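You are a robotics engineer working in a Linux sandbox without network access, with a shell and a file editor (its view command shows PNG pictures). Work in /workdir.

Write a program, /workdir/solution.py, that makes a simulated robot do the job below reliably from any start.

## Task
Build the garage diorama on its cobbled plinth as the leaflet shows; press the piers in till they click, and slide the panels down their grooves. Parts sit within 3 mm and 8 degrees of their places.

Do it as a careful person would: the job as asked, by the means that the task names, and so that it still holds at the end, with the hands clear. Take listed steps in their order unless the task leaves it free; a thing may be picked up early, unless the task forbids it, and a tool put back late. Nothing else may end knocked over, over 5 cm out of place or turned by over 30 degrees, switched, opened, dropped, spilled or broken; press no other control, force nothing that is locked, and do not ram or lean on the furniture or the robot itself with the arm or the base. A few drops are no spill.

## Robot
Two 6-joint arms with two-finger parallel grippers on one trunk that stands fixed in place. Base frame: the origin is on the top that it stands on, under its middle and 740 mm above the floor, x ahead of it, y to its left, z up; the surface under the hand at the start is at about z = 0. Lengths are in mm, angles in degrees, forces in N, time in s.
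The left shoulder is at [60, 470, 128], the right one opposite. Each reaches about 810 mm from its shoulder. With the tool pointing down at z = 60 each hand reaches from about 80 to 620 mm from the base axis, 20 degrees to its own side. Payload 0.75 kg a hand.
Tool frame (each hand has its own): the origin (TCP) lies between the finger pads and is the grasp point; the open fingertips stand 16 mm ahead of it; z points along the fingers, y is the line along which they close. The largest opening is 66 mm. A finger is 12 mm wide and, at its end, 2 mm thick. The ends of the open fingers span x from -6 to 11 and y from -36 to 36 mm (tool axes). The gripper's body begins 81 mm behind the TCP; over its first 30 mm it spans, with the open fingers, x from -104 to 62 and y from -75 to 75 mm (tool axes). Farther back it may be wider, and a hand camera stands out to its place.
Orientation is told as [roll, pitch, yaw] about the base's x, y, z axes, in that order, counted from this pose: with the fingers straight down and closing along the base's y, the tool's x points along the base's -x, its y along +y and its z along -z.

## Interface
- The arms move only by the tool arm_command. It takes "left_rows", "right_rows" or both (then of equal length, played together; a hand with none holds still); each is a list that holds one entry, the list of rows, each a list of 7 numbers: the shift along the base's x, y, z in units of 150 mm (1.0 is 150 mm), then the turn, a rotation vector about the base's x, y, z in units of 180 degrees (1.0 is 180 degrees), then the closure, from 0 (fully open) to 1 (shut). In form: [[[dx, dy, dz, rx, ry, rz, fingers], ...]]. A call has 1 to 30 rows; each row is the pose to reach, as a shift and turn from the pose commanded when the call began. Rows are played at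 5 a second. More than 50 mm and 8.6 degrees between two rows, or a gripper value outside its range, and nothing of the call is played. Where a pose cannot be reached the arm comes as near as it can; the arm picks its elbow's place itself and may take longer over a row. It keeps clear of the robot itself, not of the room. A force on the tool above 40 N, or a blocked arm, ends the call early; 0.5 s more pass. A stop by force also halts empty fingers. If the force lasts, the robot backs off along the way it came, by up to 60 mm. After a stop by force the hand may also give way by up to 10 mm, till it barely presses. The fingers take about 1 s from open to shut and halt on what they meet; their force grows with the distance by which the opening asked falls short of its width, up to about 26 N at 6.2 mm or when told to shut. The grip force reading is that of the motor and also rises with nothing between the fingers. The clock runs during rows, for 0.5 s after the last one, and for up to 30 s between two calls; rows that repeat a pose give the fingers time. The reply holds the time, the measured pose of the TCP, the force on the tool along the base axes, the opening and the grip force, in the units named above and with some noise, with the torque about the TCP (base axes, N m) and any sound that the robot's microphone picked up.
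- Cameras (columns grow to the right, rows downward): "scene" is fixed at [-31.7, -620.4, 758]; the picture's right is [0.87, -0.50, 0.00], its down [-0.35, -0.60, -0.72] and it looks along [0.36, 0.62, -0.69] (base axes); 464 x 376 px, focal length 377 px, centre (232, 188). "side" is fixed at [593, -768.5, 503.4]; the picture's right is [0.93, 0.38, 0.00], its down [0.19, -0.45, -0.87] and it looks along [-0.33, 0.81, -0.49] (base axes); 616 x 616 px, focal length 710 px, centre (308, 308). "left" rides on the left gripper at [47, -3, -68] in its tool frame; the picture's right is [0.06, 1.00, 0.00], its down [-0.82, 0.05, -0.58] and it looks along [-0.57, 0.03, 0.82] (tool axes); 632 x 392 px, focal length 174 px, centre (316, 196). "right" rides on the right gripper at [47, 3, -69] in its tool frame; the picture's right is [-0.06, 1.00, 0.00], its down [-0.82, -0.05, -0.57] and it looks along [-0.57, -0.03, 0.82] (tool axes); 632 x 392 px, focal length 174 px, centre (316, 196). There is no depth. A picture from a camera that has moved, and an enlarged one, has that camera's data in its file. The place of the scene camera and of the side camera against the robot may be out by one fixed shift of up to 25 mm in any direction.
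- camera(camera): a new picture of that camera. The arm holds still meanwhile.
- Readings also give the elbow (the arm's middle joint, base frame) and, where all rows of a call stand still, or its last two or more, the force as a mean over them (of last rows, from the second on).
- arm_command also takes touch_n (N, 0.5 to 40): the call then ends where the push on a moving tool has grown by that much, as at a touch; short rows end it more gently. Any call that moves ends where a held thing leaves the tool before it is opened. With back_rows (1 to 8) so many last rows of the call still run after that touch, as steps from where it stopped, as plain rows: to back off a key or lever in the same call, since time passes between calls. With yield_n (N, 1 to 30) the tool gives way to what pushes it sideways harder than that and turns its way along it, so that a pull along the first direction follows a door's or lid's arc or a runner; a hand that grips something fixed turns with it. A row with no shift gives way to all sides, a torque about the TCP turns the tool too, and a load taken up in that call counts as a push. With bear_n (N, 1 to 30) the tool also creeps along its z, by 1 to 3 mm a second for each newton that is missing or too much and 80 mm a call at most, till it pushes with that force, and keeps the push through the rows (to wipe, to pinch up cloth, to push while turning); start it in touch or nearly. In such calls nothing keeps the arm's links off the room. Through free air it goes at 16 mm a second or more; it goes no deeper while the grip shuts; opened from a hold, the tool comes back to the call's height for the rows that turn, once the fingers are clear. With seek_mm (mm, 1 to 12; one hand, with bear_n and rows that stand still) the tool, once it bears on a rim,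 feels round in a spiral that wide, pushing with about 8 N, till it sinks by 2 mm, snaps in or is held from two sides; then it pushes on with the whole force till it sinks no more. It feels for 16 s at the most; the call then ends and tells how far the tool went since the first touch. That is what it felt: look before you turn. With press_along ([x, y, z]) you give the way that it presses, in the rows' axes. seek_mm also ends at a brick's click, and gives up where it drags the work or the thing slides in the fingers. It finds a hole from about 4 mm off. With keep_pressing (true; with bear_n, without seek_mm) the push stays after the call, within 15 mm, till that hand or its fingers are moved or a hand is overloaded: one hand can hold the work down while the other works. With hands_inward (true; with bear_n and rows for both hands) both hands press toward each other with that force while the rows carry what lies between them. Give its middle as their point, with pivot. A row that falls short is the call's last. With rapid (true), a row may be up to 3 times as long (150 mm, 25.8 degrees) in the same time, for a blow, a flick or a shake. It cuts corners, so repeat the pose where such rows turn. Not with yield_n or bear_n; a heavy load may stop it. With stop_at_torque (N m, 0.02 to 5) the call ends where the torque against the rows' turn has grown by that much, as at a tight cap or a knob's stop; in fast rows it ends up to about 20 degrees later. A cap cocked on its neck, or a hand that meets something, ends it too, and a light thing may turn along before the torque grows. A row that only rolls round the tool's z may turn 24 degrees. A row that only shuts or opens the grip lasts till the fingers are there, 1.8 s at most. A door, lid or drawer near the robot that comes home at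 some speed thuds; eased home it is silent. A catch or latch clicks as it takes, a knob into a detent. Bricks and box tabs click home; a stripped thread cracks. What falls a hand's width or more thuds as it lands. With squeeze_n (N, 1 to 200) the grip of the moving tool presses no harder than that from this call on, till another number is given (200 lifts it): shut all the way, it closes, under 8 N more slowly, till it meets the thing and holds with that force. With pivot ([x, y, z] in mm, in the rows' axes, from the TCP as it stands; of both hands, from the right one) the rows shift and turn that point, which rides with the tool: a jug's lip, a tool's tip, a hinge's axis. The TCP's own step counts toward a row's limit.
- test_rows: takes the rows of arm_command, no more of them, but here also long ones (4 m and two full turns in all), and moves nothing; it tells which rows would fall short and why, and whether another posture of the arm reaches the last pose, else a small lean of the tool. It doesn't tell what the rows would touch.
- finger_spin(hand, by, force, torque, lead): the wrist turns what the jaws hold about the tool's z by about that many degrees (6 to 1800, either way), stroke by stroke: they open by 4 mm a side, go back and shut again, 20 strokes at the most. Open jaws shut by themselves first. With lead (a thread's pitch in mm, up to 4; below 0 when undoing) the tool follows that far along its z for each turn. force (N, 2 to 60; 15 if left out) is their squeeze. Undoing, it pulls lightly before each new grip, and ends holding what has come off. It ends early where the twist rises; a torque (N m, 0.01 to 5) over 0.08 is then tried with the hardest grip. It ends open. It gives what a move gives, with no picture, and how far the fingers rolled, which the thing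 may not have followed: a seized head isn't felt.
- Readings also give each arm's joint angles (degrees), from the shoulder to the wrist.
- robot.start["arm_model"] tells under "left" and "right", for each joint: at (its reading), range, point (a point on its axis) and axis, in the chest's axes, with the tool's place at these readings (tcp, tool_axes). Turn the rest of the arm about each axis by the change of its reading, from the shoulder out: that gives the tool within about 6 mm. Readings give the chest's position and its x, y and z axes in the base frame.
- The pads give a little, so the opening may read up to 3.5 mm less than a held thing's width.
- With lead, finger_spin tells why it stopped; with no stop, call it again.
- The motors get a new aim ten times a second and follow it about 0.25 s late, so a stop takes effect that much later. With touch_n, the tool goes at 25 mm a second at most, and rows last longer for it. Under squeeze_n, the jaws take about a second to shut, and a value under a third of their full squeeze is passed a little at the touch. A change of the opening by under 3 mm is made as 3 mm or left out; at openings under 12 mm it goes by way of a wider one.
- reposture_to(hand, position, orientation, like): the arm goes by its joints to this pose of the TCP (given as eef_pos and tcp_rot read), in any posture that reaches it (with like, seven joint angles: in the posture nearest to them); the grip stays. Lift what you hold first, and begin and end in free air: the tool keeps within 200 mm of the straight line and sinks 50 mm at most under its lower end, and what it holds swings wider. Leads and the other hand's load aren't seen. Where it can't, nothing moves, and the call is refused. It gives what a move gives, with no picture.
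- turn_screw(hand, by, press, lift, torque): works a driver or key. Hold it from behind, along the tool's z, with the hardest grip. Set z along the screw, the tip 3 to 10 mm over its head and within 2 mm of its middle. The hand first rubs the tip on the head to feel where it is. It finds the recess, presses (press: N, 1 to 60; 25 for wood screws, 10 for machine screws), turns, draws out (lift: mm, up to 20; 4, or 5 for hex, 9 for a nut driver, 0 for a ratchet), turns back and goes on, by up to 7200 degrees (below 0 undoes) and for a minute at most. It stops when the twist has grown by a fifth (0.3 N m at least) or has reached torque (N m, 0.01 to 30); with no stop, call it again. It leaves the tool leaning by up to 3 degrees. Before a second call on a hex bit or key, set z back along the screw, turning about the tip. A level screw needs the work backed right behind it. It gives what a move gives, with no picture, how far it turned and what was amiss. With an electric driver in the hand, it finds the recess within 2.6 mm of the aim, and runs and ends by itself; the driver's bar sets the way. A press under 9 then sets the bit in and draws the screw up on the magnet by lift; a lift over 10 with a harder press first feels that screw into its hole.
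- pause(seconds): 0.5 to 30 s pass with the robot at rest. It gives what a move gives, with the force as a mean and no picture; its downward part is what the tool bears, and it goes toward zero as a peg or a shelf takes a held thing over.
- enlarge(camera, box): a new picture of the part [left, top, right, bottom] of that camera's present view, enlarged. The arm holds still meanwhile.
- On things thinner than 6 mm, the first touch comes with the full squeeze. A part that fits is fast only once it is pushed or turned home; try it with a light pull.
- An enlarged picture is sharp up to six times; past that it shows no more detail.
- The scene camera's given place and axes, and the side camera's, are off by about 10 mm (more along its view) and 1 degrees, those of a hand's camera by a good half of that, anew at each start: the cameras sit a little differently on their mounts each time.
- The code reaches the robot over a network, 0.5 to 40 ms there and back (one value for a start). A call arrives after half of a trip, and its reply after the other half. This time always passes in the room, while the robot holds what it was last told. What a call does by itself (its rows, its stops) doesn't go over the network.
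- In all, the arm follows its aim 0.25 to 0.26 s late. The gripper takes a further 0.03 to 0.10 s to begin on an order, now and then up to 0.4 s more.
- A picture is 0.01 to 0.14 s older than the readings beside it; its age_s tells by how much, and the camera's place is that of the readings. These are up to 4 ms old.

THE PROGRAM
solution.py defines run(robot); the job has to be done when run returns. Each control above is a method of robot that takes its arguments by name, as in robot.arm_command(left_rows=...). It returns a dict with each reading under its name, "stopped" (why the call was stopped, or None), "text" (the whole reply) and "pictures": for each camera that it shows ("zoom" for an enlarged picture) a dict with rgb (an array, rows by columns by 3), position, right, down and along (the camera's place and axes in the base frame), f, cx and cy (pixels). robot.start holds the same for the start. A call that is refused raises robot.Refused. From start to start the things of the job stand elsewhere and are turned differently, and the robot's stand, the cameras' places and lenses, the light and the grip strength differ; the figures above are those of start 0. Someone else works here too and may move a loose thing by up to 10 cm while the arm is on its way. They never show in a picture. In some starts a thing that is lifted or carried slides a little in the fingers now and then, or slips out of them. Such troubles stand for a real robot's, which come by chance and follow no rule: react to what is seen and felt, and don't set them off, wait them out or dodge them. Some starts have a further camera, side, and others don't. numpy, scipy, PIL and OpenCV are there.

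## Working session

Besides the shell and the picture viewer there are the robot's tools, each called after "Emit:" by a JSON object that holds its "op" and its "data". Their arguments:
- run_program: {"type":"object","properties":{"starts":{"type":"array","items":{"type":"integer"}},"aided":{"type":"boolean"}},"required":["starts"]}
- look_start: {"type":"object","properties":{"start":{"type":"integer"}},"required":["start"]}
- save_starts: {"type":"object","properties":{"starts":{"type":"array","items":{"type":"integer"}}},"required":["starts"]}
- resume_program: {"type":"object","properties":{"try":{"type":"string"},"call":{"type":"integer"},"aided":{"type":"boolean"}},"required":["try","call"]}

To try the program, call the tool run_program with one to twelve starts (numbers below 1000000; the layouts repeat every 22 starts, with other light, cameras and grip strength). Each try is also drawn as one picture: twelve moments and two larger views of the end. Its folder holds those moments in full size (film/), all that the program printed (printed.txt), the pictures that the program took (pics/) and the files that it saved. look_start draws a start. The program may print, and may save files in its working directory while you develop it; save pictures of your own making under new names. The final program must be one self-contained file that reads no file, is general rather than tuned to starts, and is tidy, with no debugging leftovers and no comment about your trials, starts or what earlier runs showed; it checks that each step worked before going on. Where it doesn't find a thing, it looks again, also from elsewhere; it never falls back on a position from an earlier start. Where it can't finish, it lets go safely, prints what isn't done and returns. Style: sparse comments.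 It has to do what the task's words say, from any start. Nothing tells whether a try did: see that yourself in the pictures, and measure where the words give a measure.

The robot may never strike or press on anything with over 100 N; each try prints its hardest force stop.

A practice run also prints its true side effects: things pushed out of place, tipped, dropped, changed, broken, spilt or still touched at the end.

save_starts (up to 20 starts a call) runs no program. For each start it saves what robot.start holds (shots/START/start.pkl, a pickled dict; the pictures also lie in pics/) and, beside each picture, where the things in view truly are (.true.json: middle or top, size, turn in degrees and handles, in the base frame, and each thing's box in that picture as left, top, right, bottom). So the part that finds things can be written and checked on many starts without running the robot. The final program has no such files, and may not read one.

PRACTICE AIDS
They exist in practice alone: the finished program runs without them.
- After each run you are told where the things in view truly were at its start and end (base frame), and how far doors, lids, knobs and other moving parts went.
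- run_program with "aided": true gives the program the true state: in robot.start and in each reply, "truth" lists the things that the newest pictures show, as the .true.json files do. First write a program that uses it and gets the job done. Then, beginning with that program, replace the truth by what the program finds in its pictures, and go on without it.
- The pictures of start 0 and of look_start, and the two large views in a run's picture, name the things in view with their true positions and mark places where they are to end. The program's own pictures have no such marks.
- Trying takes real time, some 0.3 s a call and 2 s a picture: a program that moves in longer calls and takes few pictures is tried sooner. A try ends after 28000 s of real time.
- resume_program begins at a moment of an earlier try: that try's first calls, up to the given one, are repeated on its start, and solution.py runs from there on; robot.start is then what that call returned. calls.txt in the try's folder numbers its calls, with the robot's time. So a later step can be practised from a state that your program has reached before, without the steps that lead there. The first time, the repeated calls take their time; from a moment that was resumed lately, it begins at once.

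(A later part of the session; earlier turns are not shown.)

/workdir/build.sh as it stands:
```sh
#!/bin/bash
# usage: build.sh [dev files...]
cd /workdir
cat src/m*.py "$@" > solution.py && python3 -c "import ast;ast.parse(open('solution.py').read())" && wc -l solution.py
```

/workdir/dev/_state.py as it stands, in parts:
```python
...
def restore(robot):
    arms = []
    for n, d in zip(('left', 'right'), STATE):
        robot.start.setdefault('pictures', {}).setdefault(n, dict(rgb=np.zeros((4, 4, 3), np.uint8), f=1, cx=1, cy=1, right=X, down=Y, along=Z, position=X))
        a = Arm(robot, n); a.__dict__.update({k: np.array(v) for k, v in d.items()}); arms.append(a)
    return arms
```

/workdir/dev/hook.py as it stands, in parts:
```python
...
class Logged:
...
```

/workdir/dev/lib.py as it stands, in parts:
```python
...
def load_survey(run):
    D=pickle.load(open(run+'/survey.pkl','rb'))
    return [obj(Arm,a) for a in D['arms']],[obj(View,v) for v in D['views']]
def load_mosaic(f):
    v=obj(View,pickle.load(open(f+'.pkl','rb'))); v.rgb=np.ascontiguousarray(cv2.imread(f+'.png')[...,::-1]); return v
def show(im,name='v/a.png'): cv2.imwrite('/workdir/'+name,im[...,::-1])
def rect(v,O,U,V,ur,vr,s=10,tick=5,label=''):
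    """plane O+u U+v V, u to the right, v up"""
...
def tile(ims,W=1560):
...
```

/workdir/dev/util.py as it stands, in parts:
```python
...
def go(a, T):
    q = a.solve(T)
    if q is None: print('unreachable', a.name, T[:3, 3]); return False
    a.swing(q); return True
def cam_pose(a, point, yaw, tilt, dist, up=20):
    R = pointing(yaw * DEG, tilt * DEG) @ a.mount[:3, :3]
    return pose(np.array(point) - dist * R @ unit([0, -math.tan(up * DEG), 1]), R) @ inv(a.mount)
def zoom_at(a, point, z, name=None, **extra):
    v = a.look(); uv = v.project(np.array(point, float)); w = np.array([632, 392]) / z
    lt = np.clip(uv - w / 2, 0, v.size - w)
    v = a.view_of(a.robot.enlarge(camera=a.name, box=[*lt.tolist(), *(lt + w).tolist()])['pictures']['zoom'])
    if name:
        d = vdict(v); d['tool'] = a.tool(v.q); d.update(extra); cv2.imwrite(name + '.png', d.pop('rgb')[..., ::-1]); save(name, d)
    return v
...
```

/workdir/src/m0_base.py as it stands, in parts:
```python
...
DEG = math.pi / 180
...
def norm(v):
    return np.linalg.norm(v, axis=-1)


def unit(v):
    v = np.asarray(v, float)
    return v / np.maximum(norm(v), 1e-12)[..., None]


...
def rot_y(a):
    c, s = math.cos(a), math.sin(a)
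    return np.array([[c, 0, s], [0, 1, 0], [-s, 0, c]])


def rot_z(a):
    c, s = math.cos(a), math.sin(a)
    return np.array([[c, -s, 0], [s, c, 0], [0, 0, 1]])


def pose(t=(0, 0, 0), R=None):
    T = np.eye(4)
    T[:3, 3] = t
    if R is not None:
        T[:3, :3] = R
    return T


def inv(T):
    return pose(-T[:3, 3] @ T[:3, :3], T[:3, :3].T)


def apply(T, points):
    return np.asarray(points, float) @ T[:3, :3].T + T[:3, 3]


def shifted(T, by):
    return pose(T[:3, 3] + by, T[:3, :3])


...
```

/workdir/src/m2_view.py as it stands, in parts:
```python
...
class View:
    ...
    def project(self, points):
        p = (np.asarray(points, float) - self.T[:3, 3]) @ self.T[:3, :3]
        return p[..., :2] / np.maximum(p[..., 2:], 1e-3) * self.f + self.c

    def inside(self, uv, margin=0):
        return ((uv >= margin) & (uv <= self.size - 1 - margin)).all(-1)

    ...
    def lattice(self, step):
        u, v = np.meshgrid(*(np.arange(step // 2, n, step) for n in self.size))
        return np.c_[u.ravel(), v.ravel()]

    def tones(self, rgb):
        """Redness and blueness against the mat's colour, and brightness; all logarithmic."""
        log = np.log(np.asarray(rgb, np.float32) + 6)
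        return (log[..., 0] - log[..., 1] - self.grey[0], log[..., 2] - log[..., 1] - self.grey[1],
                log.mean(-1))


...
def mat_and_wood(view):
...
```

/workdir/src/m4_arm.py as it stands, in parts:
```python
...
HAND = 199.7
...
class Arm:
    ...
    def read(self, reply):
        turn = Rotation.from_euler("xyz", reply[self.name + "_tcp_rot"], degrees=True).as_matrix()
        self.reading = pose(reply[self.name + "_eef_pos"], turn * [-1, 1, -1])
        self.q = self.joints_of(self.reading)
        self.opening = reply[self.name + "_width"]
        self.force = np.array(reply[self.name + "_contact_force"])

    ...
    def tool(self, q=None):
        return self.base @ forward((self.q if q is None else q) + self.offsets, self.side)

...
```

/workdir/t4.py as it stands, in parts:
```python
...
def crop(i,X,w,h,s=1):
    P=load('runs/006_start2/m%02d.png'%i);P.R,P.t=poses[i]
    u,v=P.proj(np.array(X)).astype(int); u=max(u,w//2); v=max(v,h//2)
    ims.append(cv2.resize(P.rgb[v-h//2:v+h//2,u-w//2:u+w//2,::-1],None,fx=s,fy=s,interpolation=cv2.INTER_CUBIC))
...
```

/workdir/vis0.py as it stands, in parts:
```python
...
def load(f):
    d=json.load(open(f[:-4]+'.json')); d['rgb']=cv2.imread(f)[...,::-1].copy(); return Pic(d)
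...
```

View /workdir/v/a.png

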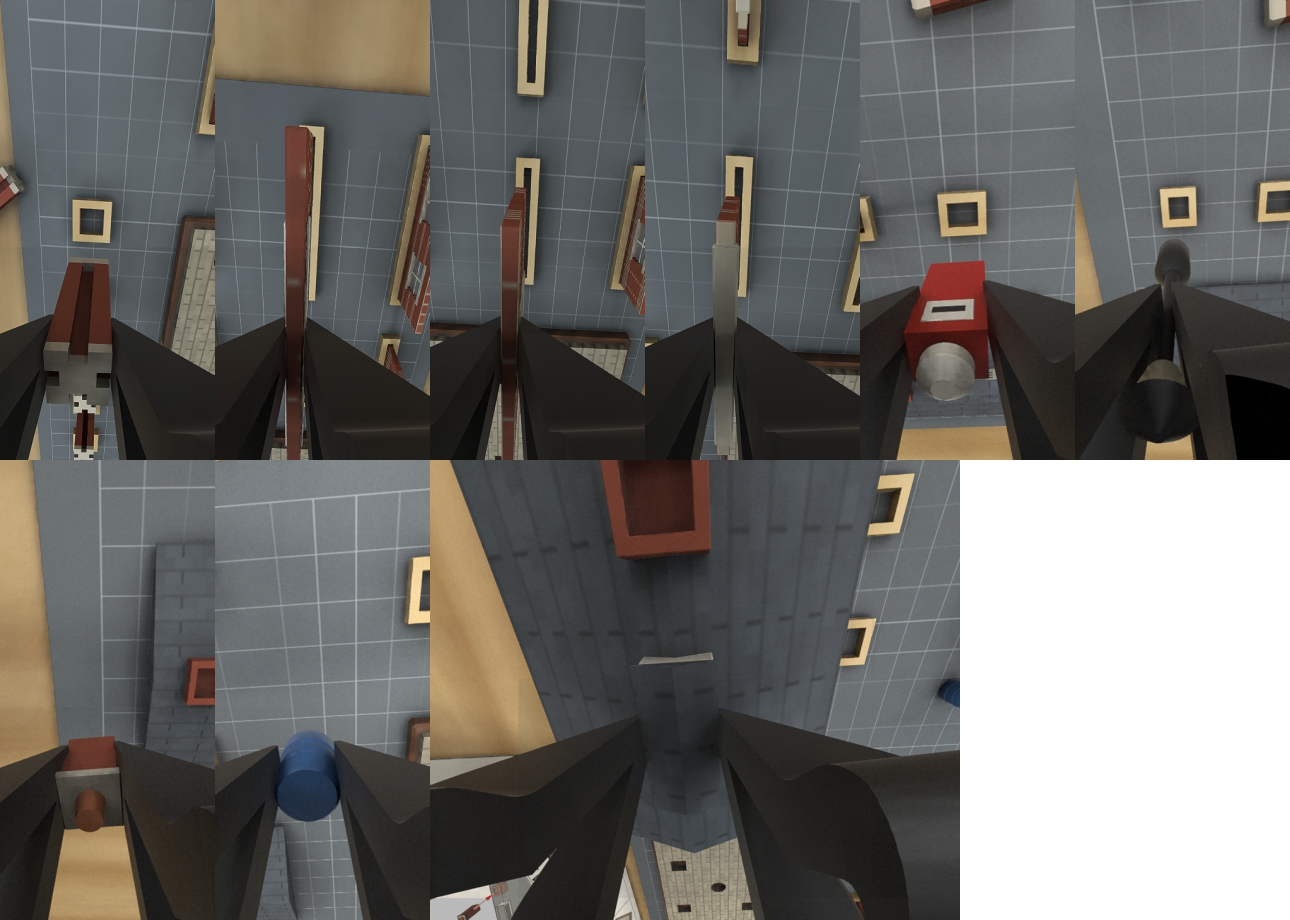

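```bash
cd /workdir && cat > dev/t_a.py <<'E'
exec(open('/workdir/dev/lib.py').read())
V=[load_mosaic('runs/012_start2/g%02d'%i) for i in range(16)]
for i,v in enumerate(V): print(i,v.T[:3,3].round(),end='; ')
ims=[]
for name,c,L,H in (('long',(120,355),50,68),('door',(45,355),50,68),('short',(120,228),35,68),('yard',(-40,355),35,36)):
    for s in (-1,1):
        best=None
        for i,v in enumerate(V):
            p=np.array([c[0],c[1],40]); d=v.T[:3,3]-p; uv=v.project(p+np.array([[0,L,30],[0,-L,30],[0,L,-30],[0,-L,-30]]))
            if not (v.inside(uv).all() and (uv[:,1]<v.size[1]*.62).all()): continue
            sc=s*d[0]/norm(d)**2
            if best is None or sc>best[0]: best=(sc,i)
        if best and best[0]>0: ims.append(rect(V[best[1]],[c[0]+2*s,c[1],5],Y*s,Z,(-L-4,L+4),(-2,H+4),4,10,'%s side %d g%d'%(name,s,best[1])))
show(tile(ims,1500))
E
python3 dev/t_a.py
```

```text
0 [ 53. 130. 131.]; 1 [ 20.  83. 123.]; 2 [-17. 132. 132.]; 3 [-134.  115.  173.]; 4 [-241.  114.  105.]; 5 [-40. 218. 165.]; 6 [ 86. 101. 171.]; 7 [ 44. -99. 130.]; 8 [ 17. -62. 120.]; 9 [-11. -90. 131.]; 10 [-108. -105.   94.]; 11 [  84. -328.  161.]; 12 [  60. -281.  161.]; 13 [ 104. -261.  139.]; 14 [-157. -323.  167.]; 15 [  26. -110.  131.]; 
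```

View /workdir/v/a.png

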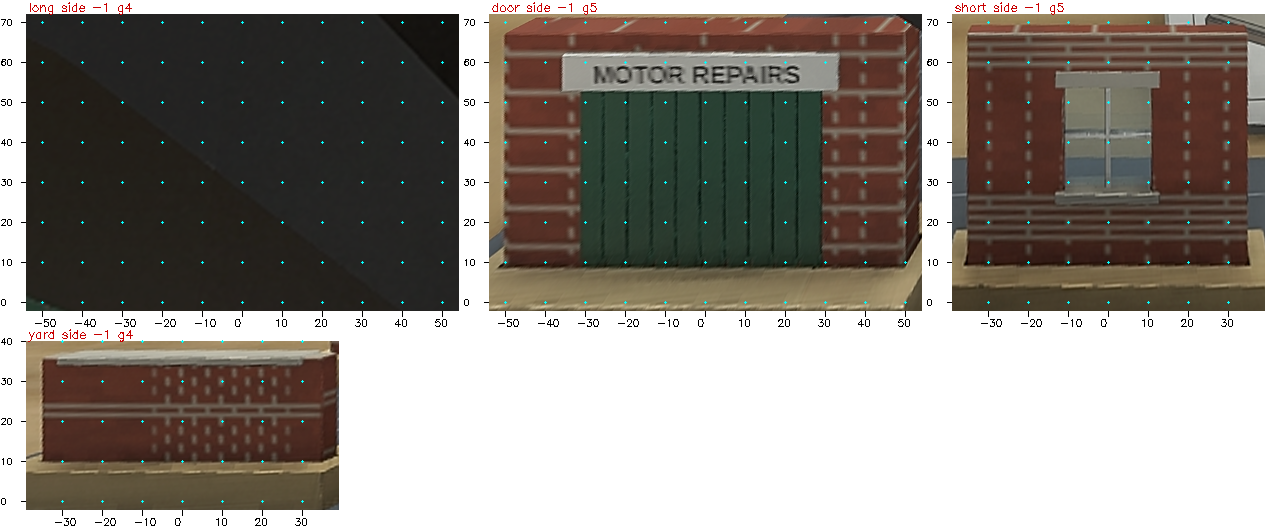

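```bash
cd /workdir && cat > dev/d7.py <<'E'
def run(robot):
    robot = Logged(robot); L, R = restore(robot)
    k = 0
    for a, pt, yaw, tilt, dist in ((L, (120, 355, 40), 0, 5, 170), (L, (120, 355, 40), 180, -5, 185), (L, (45, 355, 40), 180, -5, 185), (L, (45, 228, 40), 180, -5, 185), (L, (-40, 235, 30), 180, 0, 170),
                                   (R, (-30, -290, 35), 0, 20, 150), (R, (-30, -290, 35), 180, 0, 170), (R, (-30, -290, 35), 90, 20, 190), (R, (85, -305, 35), 0, 10, 190), (R, (85, -305, 35), 90, 20, 190)):
        T = cam_pose(a, pt, yaw, tilt, dist); print(k, T[:3, 3])
        if T[2, 3] < 105: T = shifted(T, (105 - T[2, 3]) * Z)
        if go(a, shifted(T, 50 * Z)) and go(a, T): zoom_at(a, pt, 3.2, 'p%d' % k); go(a, shifted(T, 50 * Z))
        k += 1
E
./build.sh dev/hook.py dev/d1.py dev/_state.py dev/util.py dev/d7.py
```

```text
634 solution.py
```

Emit:
{"op": "resume_program", "data": {"try": "011_start2", "call": 62}}

```text
start 2: the program ran to its end; ended at 163 s after 50 calls; force stops 0; side effects: none; picture: runs/019_start2/film.png
truly, at the start (base frame, mm): long window panel middle [475.0, 370.0, 39.0], turned -90.0 degrees; garage door panel middle [400.0, 370.0, 39.0], turned -90.0 degrees; short window panel middle [475.0, 243.0, 39.0], turned -90.0 degrees; short window panel middle [400.0, 243.0, 39.0], turned -90.0 degrees; low yard panel middle [315.0, 370.0, 23.0], turned -90.0 degrees; low yard panel middle [315.0, 250.0, 23.0], turned -90.0 degrees; slate roof middle [440.0, -290.0, 28.0], turned -90.0 degrees; brick chimney middle [444.0, -387.0, 22.0], turned -87.0 degrees; petrol dispenser middle [325.0, -275.0, 36.0], turned -90.0 degrees; street lantern post middle [325.0, -345.0, 58.0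], turned -90.0 degrees; blue oil drum middle [210.0, -357.0, 18.0], turned 131.0 degrees; blue oil drum middle [283.0, -187.0, 18.0], turned -85.0 degrees; tall brick pier middle [243.0, 155.0, 43.0], turned -90.0 degrees; tall brick pier middle [243.0, 99.0, 43.0], turned -90.0 degrees; tall brick pier middle [243.0, 43.0, 43.0], turned -90.0 degrees; tall brick pier middle [243.0, -13.0, 43.0], turned -90.0 degrees
truly, at the end (base frame, mm): long window panel middle [475.0, 370.0, 39.0], turned -90.0 degrees; garage door panel middle [400.0, 370.0, 39.0], turned -90.0 degrees; short window panel middle [475.0, 243.0, 39.0], turned -90.0 degrees; short window panel middle [400.0, 243.0, 39.0], turned -90.0 degrees; low yard panel middle [315.0, 370.0, 23.0], turned -90.0 degrees; low yard panel middle [315.0, 250.0, 23.0], turned -90.0 degrees; slate roof middle [440.0, -290.0, 28.0], turned -90.0 degrees; brick chimney middle [444.0, -387.0, 22.0], turned -87.0 degrees; petrol dispenser middle [325.0, -275.0, 36.0], turned -90.0 degrees; street lantern post middle [325.0, -345.0, 58.0], turned -90.0 degrees; blue oil drum middle [210.0, -357.0, 18.0], turned 131.0 degrees; blue oil drum middle [283.0, -187.0, 18.0], turned -85.0 degrees; tall brick pier middle [243.0, 155.0, 43.0], turned -90.0 degrees; tall brick pier middle [243.0, 99.0, 43.0], turned -90.0 degrees; tall brick pier middle [243.0, 43.0, 43.0], turned -90.0 degrees; tall brick pier middle [243.0, -13.0, 43.0], turned -90.0 degrees
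0 [117.31 347.29 136.04]
1 [108.55 363.1  149.82]
2 [ 33.55 363.1  149.82]
3 [ 33.55 236.1  149.82]
4 [-45.69 242.71 125.91]
5 [ -56.88 -293.42  106.95]
6 [ -23.99 -287.    131.07]
7 [ -27.42 -340.13  139.49]
8 [  53.77 -307.58  146.6 ]
9 [  87.58 -355.13  139.49]
```

```bash
cd /workdir && cat > dev/t_a.py <<'E'
exec(open('/workdir/dev/lib.py').read())
V=[load_mosaic('runs/019_start2/p%d'%i) for i in range(10)]
ims=[]
for i,c,L,H,s in ((0,(120,355),50,68,-1),(1,(120,355),50,68,1),(2,(45,355),50,68,1),(3,(45,228),35,68,1),(4,(-40,235),35,36,1)):
    ims.append(rect(V[i],[c[0]+2*s,c[1],5],Y*s,Z,(-L-4,L+4),(-2,H+4),4,10,'p%d side %d'%(i,s)))
ims.append(rect(V[5],[-36.5,-290,5],-Y,Z,(-18,18),(-2,75),4,10,'pump -x'));ims.append(rect(V[6],[-23.5,-290,5],Y,Z,(-18,18),(-2,75),4,10,'pump +x'));ims.append(rect(V[7],[-30,-299,5],X,Z,(-18,18),(-2,75),4,10,'pump -y'))
for i in (8,9): ims.append(cv2.resize(V[i].rgb,None,fx=.8,fy=.8,interpolation=cv2.INTER_AREA))
show(tile(ims,1500))
E
python3 dev/t_a.py; ls v/ | tr '\n' ' '
```

```text
D.pkl a.png b.png m00.png m10.png 
```

View /workdir/v/a.png

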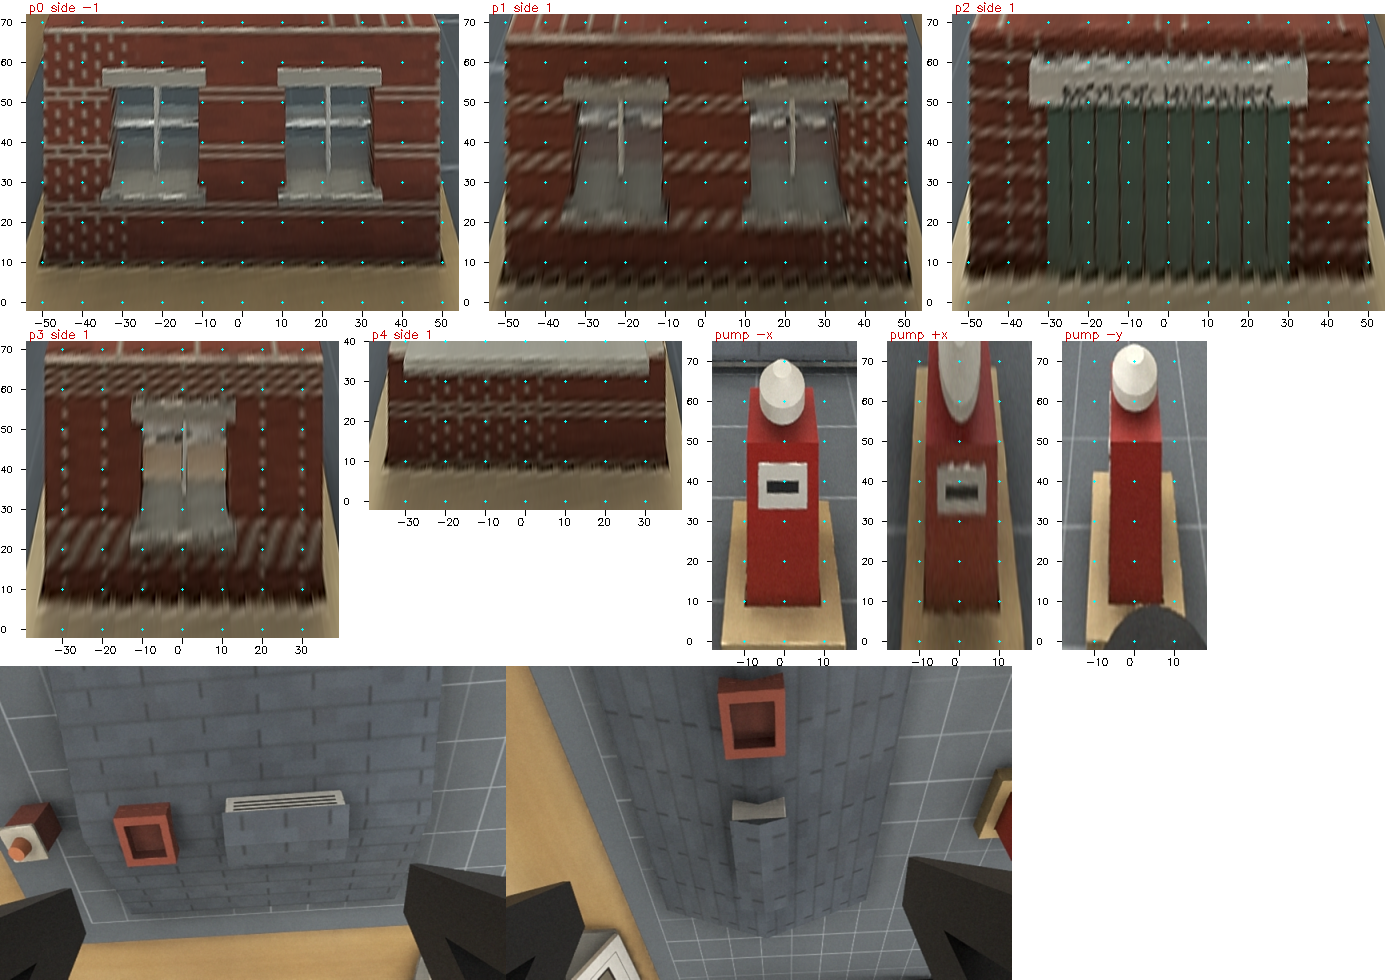

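```bash
cd /workdir
cat > src/m1_kit.py <<'E'


BRICK, BLUE, GREEN, BLACK, PALE, SLATE, HOLE, ANY, HAND_PAINT = range(9)


def box(wide, long, low, high, paint, x=0.0, y=0.0):
    return np.array(list(itertools.product((x - wide / 2, x + wide / 2), (y - long / 2, y + long / 2),
                                           (low, high)))), paint


def turned(profile, paint, x=0.0, y=0.0):
    """A round solid from (diameter, height) pairs."""
    angles = np.arange(12) * math.pi / 6
    return np.array([[x + d / 2 * math.cos(a), y + d / 2 * math.sin(a), z] for d, z in profile for a in angles]), paint


def gable(wide, long, low, eaves, ridge, paint, y=0.0):
    return np.r_[box(wide, long, low, eaves, paint, 0, y)[0], [[0, y - long / 2, ridge], [0, y + long / 2, ridge]]], paint


class Shape:
    """A union of painted convex solids."""

    def __init__(self, solids):
        self.solids = solids
        self.paints = np.array([paint for _, paint in solids])
        self.corners = np.concatenate([corners for corners, _ in solids])
        self.middle = (self.corners.min(0) + self.corners.max(0)) / 2
        self.radius = norm(self.corners - self.middle).max()
        planes, marks = [], []
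        for corners, _ in solids:
            hull = ConvexHull(corners)
            planes.append(np.unique(hull.equations.round(5) + 0.0, axis=0))
            for i, k in itertools.product(range(len(hull.simplices)), range(3)):
                j = hull.neighbors[i, k]
                if j > i and hull.equations[i, :3] @ hull.equations[j, :3] < 0.9999:
                    a, b = corners[np.delete(hull.simplices[i], k)]
                    count = int(1.3 * norm(b - a) ** 0.6) + 1
                    marks += [[a + (b - a) * (n + 0.5) / count, unit(b - a), *hull.equations[[i, j], :3]]
                              for n in range(count)]
        self.planes = np.concatenate(planes)
        self.owner = np.repeat(np.arange(len(solids)), [len(p) for p in planes])
        self.first = np.searchsorted(self.owner, np.arange(len(solids)))
        self.marks = np.array(marks)

    def outside(self, points):
        """About how far points lie outside each solid."""
        return np.maximum.reduceat(points @ self.planes[:, :3].T + self.planes[:, 3], self.first, -1)

    def cast(self, T, origin, rays):
        """Distance, paint and normal of what unit rays meet first when the shape stands at T."""
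        origin, rays = apply(inv(T), origin), rays @ T[:3, :3]
        reach, paint, normal = np.full(len(rays), np.inf), np.full(len(rays), ANY), np.zeros((len(rays), 3))
        near = np.flatnonzero(norm(np.cross(rays, self.middle - origin)) < self.radius)
        if len(near):
            slope = rays[near] @ self.planes[:, :3].T + 1e-12
            t = -(self.planes[:, :3] @ origin + self.planes[:, 3]) / slope
            entries = np.where(slope < 0, t, -np.inf)
            enter = np.maximum.reduceat(entries, self.first, 1)
            enter[(enter < 0) | (enter > np.minimum.reduceat(np.where(slope > 0, t, np.inf), self.first, 1))] = np.inf
            solid = enter.argmin(1)
            face = np.where(self.owner == solid[:, None], entries, -np.inf).argmax(1)
            reach[near], normal[near] = enter.min(1), self.planes[face, :3] @ T[:3, :3].T
            paint[near] = np.where(reach[near] < np.inf, self.paints[solid], ANY)
        return reach, paint, normal

    def filled(self, step, margin=0.0):
        """A lattice of points over the shape's bounding box."""
        low, high = self.corners.min(0) - margin, self.corners.max(0) + margin
        counts = np.ceil((high - low) / step).astype(int)
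        return low + (np.indices(counts).reshape(3, -1).T + 0.5) * (high - low) / counts


class Kind(Shape):
    """A sort of part: its origin lies under its middle as it stands."""

    def __init__(self, name, solids, turns, holds, play, lying=False):
        super().__init__(solids)
        self.name, self.turns, self.holds, self.play = name, turns, holds, np.array(play)
        self.rests = [np.eye(3)] + [rot_y(math.pi / 2)] * lying
        self.height = self.corners[:, 2].max()


def pier(name, height):
    solids = [box(16, 16, 0, 8, PALE), box(16, 16, 8, height - 4, BRICK), box(16, 16, height - 4, height, PALE)]
    holds = [(X, 16, height - 9, 0, 180), (X, 16, height / 2, 50, 130)]
    return Kind(name, solids, 4, holds, (1.2, 1.2, 8), True)


def panel(name, long, high, trim, windows=()):
    for y in windows:
        trim = trim + [box(4.1, 22, 28, 54, ANY, 0, y), box(5.6, 26, 25, 28, PALE, 0, y), box(5.6, 26, 54, 57, PALE, 0, y)]
    return Kind(name, [box(4, long, 0, high, BRICK)] + trim, 2, [(X, 4, high - 8, 0, 60)], (0.55, 1.5, long / 2))


# A hold is a closing direction, the width there, its height and the least and greatest lean of the hand.
TALL_PIER, SHORT_PIER = pier("tall pier", 76), pier("short pier", 44)
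DOOR = panel("door panel", 100, 68, [box(4.1, 60, 0, 52, GREEN), box(5, 68, 52, 61, PALE)])
LONG_WINDOW = panel("long window panel", 100, 68, [], (-22, 22))
SHORT_WINDOW = panel("short window panel", 70, 68, [], (0,))
YARD_WALL = panel("yard panel", 70, 36, [box(5.4, 60, 34, 36.6, PALE)])
ROOF = Kind("roof", [box(102, 132, 0, 6, ANY), gable(112, 138, 6, 6.5, 31, SLATE),
                     box(16, 42, 27, 41, PALE, 0, 12), gable(22, 46, 41, 42, 46, SLATE, 12),
                     box(20, 20, 25, 38, BRICK, 0, -42), box(13.6, 13.6, 37, 38.05, HOLE, 0, -42)],
            1, [(X, 22, 41.5, 0, 60)], (0.8, 0.8, 60))
CHIMNEY = Kind("chimney", [box(13, 13, 0, 24, BRICK), box(15, 15, 24, 26.5, PALE), turned([(6.5, 26.5), (6.5, 34)], BRICK)],
               4, [(X, 13, 19, 0, 180)], (1.2, 1.2, 7), True)
DRUM = Kind("drum", [turned([(16.7, 0), (16.7, 26)], BLUE)], 24, [(X, 16.4, 19, 0, 180)], (1.2, 1.2, 0), True)
PUMP = Kind("pump", [box(13, 18, 0, 49, BRICK), box(13.6, 12, 33, 44, PALE), turned([(11, 49), (11, 58), (4.5, 62)], PALE)],
            2, [(Y, 18, 40, 0, 180), (X, 13, 40, 0, 180)], (1.2, 1.2, 9), True)
LANTERN = Kind("lantern", [turned([(13, 0), (13, 25), (4.2, 29)], BLACK), turned([(4.2, 29), (4.2, 87)], BLACK),
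                           turned([(7, 87), (10, 99)], PALE), turned([(15, 99), (15, 100), (1, 106)], BLACK)],
               24, [(X, 13, 20, 40, 130), (X, 4.2, 52, 35, 130)], (1.2, 1.2, 0), True)

PLINTH_TOP = 29.0
SOCKET = 8.0
PIER_SPOTS = [(65, 0), (65, 110), (-15, 0), (-15, 110), (65, -80), (-15, -80)]
DRUM_SPOTS, PUMP_SPOT, LANTERN_SPOT = [(22, -40), (-55, -112)], (-60, 12), (-62, 122)
PLINTH = Shape([box(180, 290, 5, 21, ANY), box(174, 284, 21, PLINTH_TOP, PALE), box(13.6, 18.6, 21, 29.05, HOLE, *PUMP_SPOT)]
               + [box(16.6, 16.6, 21, 29.05, HOLE, *spot) for spot in PIER_SPOTS]
               + [turned([(17.7, 21), (17.7, 29.05)], HOLE, *spot) for spot in DRUM_SPOTS]
               + [turned([(14.2, 21), (14.2, 29.05)], HOLE, *LANTERN_SPOT)])


def finger(opening, side):
    sections = [(16, -3, 7.5, 2), (-10, -12, 16.5, 10), (-30, -20, 24, 20), (-45, -26, 30, 26), (-70, -20, 20, 27)]
    return np.array([[x, side * (opening / 2 + y), z] for z, back, front, thick in sections
                     for x in (back, front) for y in (0, thick)]), HAND_PAINT


def hand_shape(opening):
    """Fingers, rail, camera, housing and wrist, in the tool's frame."""
    return Shape([finger(opening, 1), finger(opening, -1), box(40, 152, -102, -72, HAND_PAINT),
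                  box(24, 44, -95, -72, HAND_PAINT, 53), box(85, 54, -140, -88, HAND_PAINT, -82.5),
                  box(80, 70, -200, -102, HAND_PAINT)])


class Thing:
    """A shape at a pose."""

    def __init__(self, shape, T):
        self.shape, self.T = shape, T
        self.fit = 0.0

    @property
    def middle(self):
        return apply(self.T, self.shape.middle)
E
cat >> dev/lib.py <<'E'
def overlay(v,things,crop=None,scale=1,col=(0,255,255)):
    im=v.rgb.copy(); o=np.zeros(2)
    if crop is not None:
        uv=v.project(apply(crop.T,crop.shape.corners)); m=.12*(uv.max(0)-uv.min(0)).max()+4
        lo=np.clip(uv.min(0)-m,0,v.size-2).astype(int); hi=np.clip(uv.max(0)+m,lo+2,v.size).astype(int); im=im[lo[1]:hi[1],lo[0]:hi[0]]; o=lo
        if scale>20: scale=scale/max(im.shape[:2])
    im=cv2.resize(im,None,fx=scale,fy=scale,interpolation=cv2.INTER_CUBIC)
    for t in things:
        P=apply(t.T,t.shape.marks[:,0]); d=P-v.T[:3,3]; r=norm(d); ok=t.shape.cast(t.T,v.T[:3,3],d/r[:,None])[0]>r-.4
        ok&=((P-v.T[:3,3])@v.T[:3,2]>5)
        for p in ((v.project(P[ok])-o+.5)*scale-.5): 
            if abs(p).max()<1e4: cv2.circle(im,(int(p[0]*16),int(p[1]*16)),12,col,-1,cv2.LINE_AA,4)
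    return im
E
cat > dev/t_a.py <<'E'
exec(open('/workdir/dev/lib.py').read())
ims=[]
for f,op in (('012_start2/pier_own',16),('012_start2/door_own',4),('012_start2/g05',66),('012_start2/g07',66)):
    v=load_mosaic('runs/'+f); print(v.opening)
    ims.append(overlay(v,[Thing(hand_shape(op if op<66 else v.opening),v.tool)],scale=.4))
show(tile(ims,1560))
E
python3 dev/t_a.py
```

```text
15.0
2.8
66.0
66.0
```

View /workdir/v/a.png

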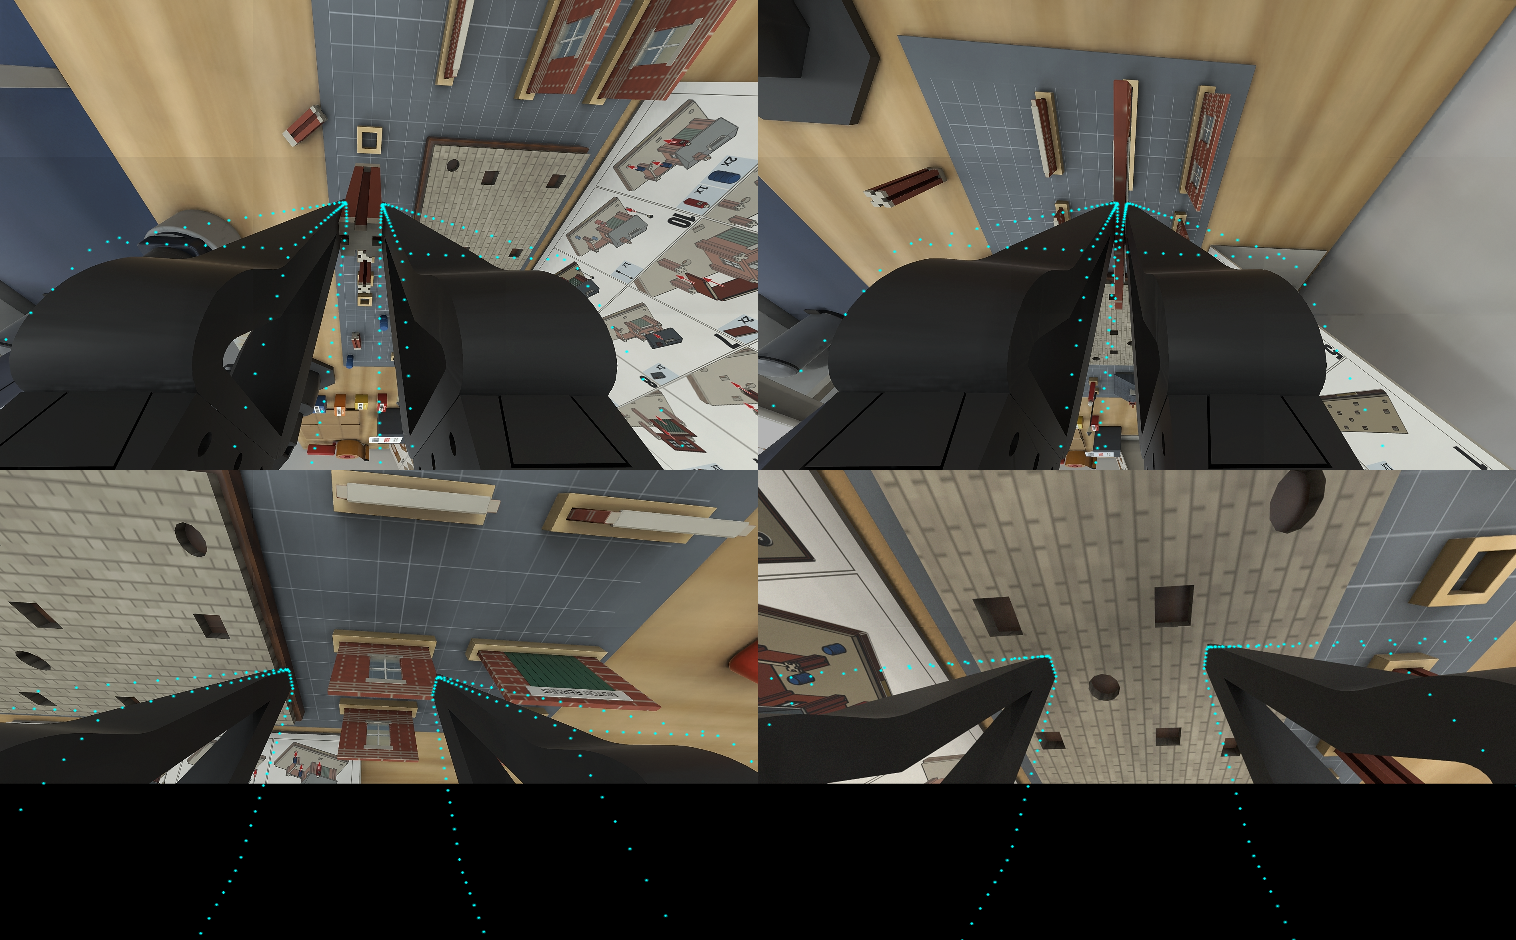

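```bash
cd /workdir && python3 - <<'E'
s=open('src/m1_kit.py').read()
s=s.replace('''    return np.array([[x, side * (opening / 2 + y), z] for z, back, front, thick in sections
                     for x in (back, front) for y in (0, thick)]), HAND_PAINT''','''    return np.array([[(x - 2) * (1 - y / 60) + 2, side * (opening / 2 + y), z] for z, back, front, thick in sections
                     for x in (back, front) for y in (0, thick)]), HAND_PAINT''')
open('src/m1_kit.py','w').write(s)
E
cat > dev/truth.py <<'E'
# truth (mat frame) of the loose things from shots
import json,glob
KN={'long window panel':LONG_WINDOW,'garage door panel':DOOR,'short window panel':SHORT_WINDOW,'low yard panel':YARD_WALL,'slate roof':ROOF,'brick chimney':CHIMNEY,'petrol dispenser':PUMP,'street lantern post':LANTERN,'blue oil drum':DRUM,'tall brick pier':TALL_PIER,'short brick pier':SHORT_PIER}
def truth(s):
    seen={}
    for f in glob.glob('/workdir/shots/%d/pics/*.true.json'%s):
        J=json.load(open(f))
        for t in (J if isinstance(J,list) else J.get('things',[])):
            if t['name'] in KN and t.get('middle'): seen[(t['name'],tuple(round(x) for x in t['middle']))]=t
    out=[]
    for t in seen.values():
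        k=KN[t['name']]; m=np.array(t['middle'])-[355,15,0]; R=rot_z((t['turn']+90)*DEG)
        th=Thing(k,pose(m-R@k.middle,R)); th.lying=m[2]<k.height/2-2; out.append(th)
    return out
E
python3 -c "
import json,glob
f=glob.glob('/workdir/shots/3/pics/*.true.json')[0];J=json.load(open(f));print(type(J),str(J)[:700])"
```

```text
<class 'dict'> {'time_s': 0.0, 'things': [{'name': 'long window panel', 'centre': [475.0, 370.0, 39.0], 'size': [100.0, 4.0, 68.0], 'yaw': -90.0, 'tilt': 0, 'foot_top_z': [5.0, 73.0], 'box': [291, 220, 306, 245]}, {'name': 'garage door panel', 'centre': [400.0, 370.0, 39.0], 'size': [100.0, 4.0, 68.0], 'yaw': -90.0, 'tilt': 0, 'foot_top_z': [5.0, 73.0], 'box': [260, 210, 273, 249]}, {'name': 'short window panel', 'centre': [475.0, 243.0, 39.0], 'size': [70.0, 4.0, 68.0], 'yaw': -90.0, 'tilt': 0, 'foot_top_z': [5.0, 73.0], 'box': [310, 231, 322, 263]}, {'name': 'short window panel', 'centre': [400.0, 243.0, 39.0], 'size': [70.0, 4.0, 68.0], 'yaw': -90.0, 'tilt': 0, 'foot_top_z': [5.0, 73.0], 'box': [276, 23
```

```bash
cd /workdir && sed -i "s/t.get('middle')/t.get('centre')/; s/t\['middle'\]/t['centre']/g; s/t\['turn'\]/t['yaw']/; s/th.lying=m\[2\]<k.height\/2-2/th.lying=t['tilt']>20; th.raw=t/" dev/truth.py && cat > dev/t_a.py <<'E'
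exec(open('/workdir/dev/lib.py').read()); exec(open('/workdir/dev/truth.py').read())
print({t.shape.name:t.raw['size'] for t in truth(3)})
import collections
S=collections.defaultdict(list)
for s in (0,1,3,4,5,6,7,8):
    arms,views=load_survey('runs/018_start%d'%s); T=[t for t in truth(s) if not t.lying]+[Thing(PLINTH,pose([45,.5,0]))]
    for v in views:
        a=arms[v.camera=='right']; uv=v.lattice(2); rays=unit(v.rays(uv)@v.T[:3,:3].T)
        al=T+[Thing(hand_shape(66),a.tool(v.q))]
        C=[t.shape.cast(t.T,v.T[:3,3],rays) for t in al]; k=np.argmin([c[0] for c in C],0); i=np.arange(len(k)); paint=np.array([c[1] for c in C])[k,i]; hit=np.min([c[0] for c in C],0)
        lab=np.where(hit<400,k*10+paint,-1).reshape(196,316).astype(np.float32); same=(cv2.dilate(lab,np.ones((3,3)))==cv2.erode(lab,np.ones((3,3)))).ravel()
        ton=np.column_stack(v.tones(v.rgb[uv[:,1],uv[:,0]])); mat=mat_and_wood(v)[0][uv[:,1],uv[:,0]]; lev=np.median(ton[mat,2]); S[('mat',0)].append(ton[mat][::50]-[0,0,4.7]); ton[:,2]-=4.7
        for l in np.unique(lab):
            if l>=0: S[(getattr(al[int(l)//10].shape,'name','plinth' if al[int(l)//10].shape is PLINTH else 'hand'),int(l)%10)].append(ton[same&(lab.ravel()==l)])
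for k in sorted(S):
    a=np.concatenate(S[k])
    if len(a)>20: print('%-20s'%k[0],'BRICK BLUE GREEN BLACK PALE SLATE HOLE ANY HAND'.split()[k[1]].ljust(6),str(len(a)).ljust(8),*[np.percentile(a[:,j],[5,25,50,75,95]) for j in range(3)])
E
python3 dev/t_a.py
```

```text
{'long window panel': [100.0, 4.0, 68.0], 'door panel': [100.0, 4.0, 68.0], 'short window panel': [70.0, 4.0, 68.0], 'yard panel': [70.0, 4.0, 36.0], 'roof': [138.0, 112.0, 46.0], 'chimney': [15.0, 15.0, 34.0], 'pump': [18.0, 13.0, 62.0], 'lantern': [15.0, 15.0, 106.0], 'drum': [17.0, 17.0, 26.0], 'tall pier': [16.0, 16.0, 76.0]}
chimney              BRICK  1115     [0.47 0.52 0.55 0.58 0.61] [-0.39 -0.24 -0.2  -0.17 -0.13] [-1.22 -1.02 -0.92 -0.78  0.06]
chimney              PALE   437      [0.07 0.08 0.09 0.09 0.1 ] [-0.14 -0.13 -0.12 -0.12 -0.11] [0.04 0.25 0.3  0.35 0.45]
door panel           BRICK  7336     [0.25 0.4  0.51 0.57 0.63] [-0.36 -0.27 -0.24 -0.21 -0.15] [-0.97 -0.66 -0.43 -0.23  0.  ]
door panel           GREEN  6007     [-0.34 -0.27 -0.17 -0.08  0.1 ] [-0.35 -0.28 -0.25 -0.23 -0.19] [-1.05 -0.88 -0.78 -0.68 -0.44]
door panel           PALE   187      [0.05 0.06 0.07 0.1  0.13] [-0.17 -0.13 -0.11 -0.09 -0.07] [-1.2  -0.17  0.02  0.17  0.32]
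drum                 BLUE   5897     [-0.41 -0.35 -0.29 -0.25 -0.13] [0.2  0.29 0.32 0.34 0.38] [-1.21 -0.8  -0.55 -0.09  0.09]
hand                 HAND   4266418  [0.01 0.05 0.08 0.11 0.2 ] [-0.24 -0.12 -0.09 -0.06 -0.01] [-1.54 -1.27 -1.09 -0.69  0.48]
lantern              BLACK  3996     [0.01 0.03 0.05 0.08 0.19] [-0.35 -0.09 -0.05 -0.03 -0.  ] [-1.42 -1.14 -0.91 -0.69 -0.26]
lantern              PALE   277      [0.1  0.11 0.12 0.13 0.15] [-0.28 -0.27 -0.26 -0.24 -0.19] [-0.95 -0.05  0.03  0.09  0.16]
long window panel    BRICK  16161    [0.21 0.35 0.52 0.59 0.64] [-0.41 -0.3  -0.26 -0.22 -0.16] [-1.16 -0.81 -0.6  -0.27  0.1 ]
long window panel    ANY    2258     [-0.06 -0.04 -0.    0.03  0.06] [-0.12 -0.06 -0.04 -0.01  0.02] [-0.38 -0.25 -0.16 -0.04  0.24]
mat                  BRICK  58434    [-0.02 -0.01  0.    0.01  0.05] [-0.05 -0.01 -0.    0.01  0.02] [-0.45 -0.21 -0.08  0.03  0.37]
plinth               PALE   676614   [0.08 0.09 0.09 0.1  0.11] [-0.18 -0.16 -0.16 -0.15 -0.13] [-0.11  0.08  0.17  0.26  0.36]
plinth               HOLE   15317    [0.1  0.15 0.2  0.24 0.3 ] [-0.24 -0.19 -0.15 -0.13 -0.08] [-1.24 -0.96 -0.81 -0.69 -0.51]
plinth               ANY    25237    [0.18 0.29 0.33 0.37 0.45] [-0.48 -0.31 -0.25 -0.21 -0.14] [-1.51 -1.14 -0.69 -0.5  -0.27]
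pump                 BRICK  4282     [0.22 0.66 0.97 1.14 1.24] [-0.45 -0.3  -0.23 -0.18 -0.08] [-1.19 -0.94 -0.78 -0.48  0.02]
pump                 PALE   1559     [0.05 0.06 0.06 0.07 0.18] [-0.15 -0.1  -0.09 -0.08 -0.07] [-0.52  0.28  0.49  0.59  0.72]
roof                 BRICK  847      [0.52 0.56 0.59 0.63 0.73] [-0.32 -0.25 -0.22 -0.2  -0.16] [-1.17 -1.01 -0.79 -0.51 -0.21]
roof                 PALE   393      [0.04 0.05 0.06 0.07 0.09] [-0.18 -0.12 -0.09 -0.07 -0.06] [-0.84 -0.26 -0.1   0.06  0.25]
roof                 SLATE  113386   [-0.03 -0.01 -0.01  0.    0.02] [-0.    0.01  0.02  0.03  0.05] [-0.63 -0.43 -0.33 -0.26 -0.16]
roof                 HOLE   703      [0.47 0.51 0.53 0.55 0.63] [-0.24 -0.2  -0.18 -0.16 -0.12] [-1.36 -0.96 -0.84 -0.72 -0.58]
short window panel   BRICK  49103    [0.2  0.27 0.4  0.56 0.62] [-0.36 -0.27 -0.23 -0.19 -0.15] [-0.88 -0.63 -0.45 -0.18  0.13]
short window panel   ANY    4632     [-0.07 -0.05 -0.01  0.03  0.08] [-0.12 -0.06 -0.03  0.    0.02] [-0.36 -0.23 -0.13 -0.01  0.29]
tall pier            BRICK  85496    [0.48 0.57 0.61 0.65 0.93] [-0.42 -0.28 -0.24 -0.2  -0.14] [-2.1  -1.23 -0.88 -0.72 -0.53]
tall pier            PALE   35429    [0.06 0.07 0.08 0.09 0.19] [-0.25 -0.14 -0.12 -0.11 -0.09] [-0.89  0.07  0.39  0.51  0.63]
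yard panel           BRICK  14651    [0.19 0.29 0.43 0.54 0.63] [-0.42 -0.34 -0.28 -0.23 -0.17] [-1.18 -0.89 -0.66 -0.39 -0.  ]
yard panel           PALE   3507     [0.06 0.07 0.07 0.08 0.09] [-0.13 -0.12 -0.12 -0.11 -0.1 ] [0.29 0.36 0.46 0.52 0.6 ]
```

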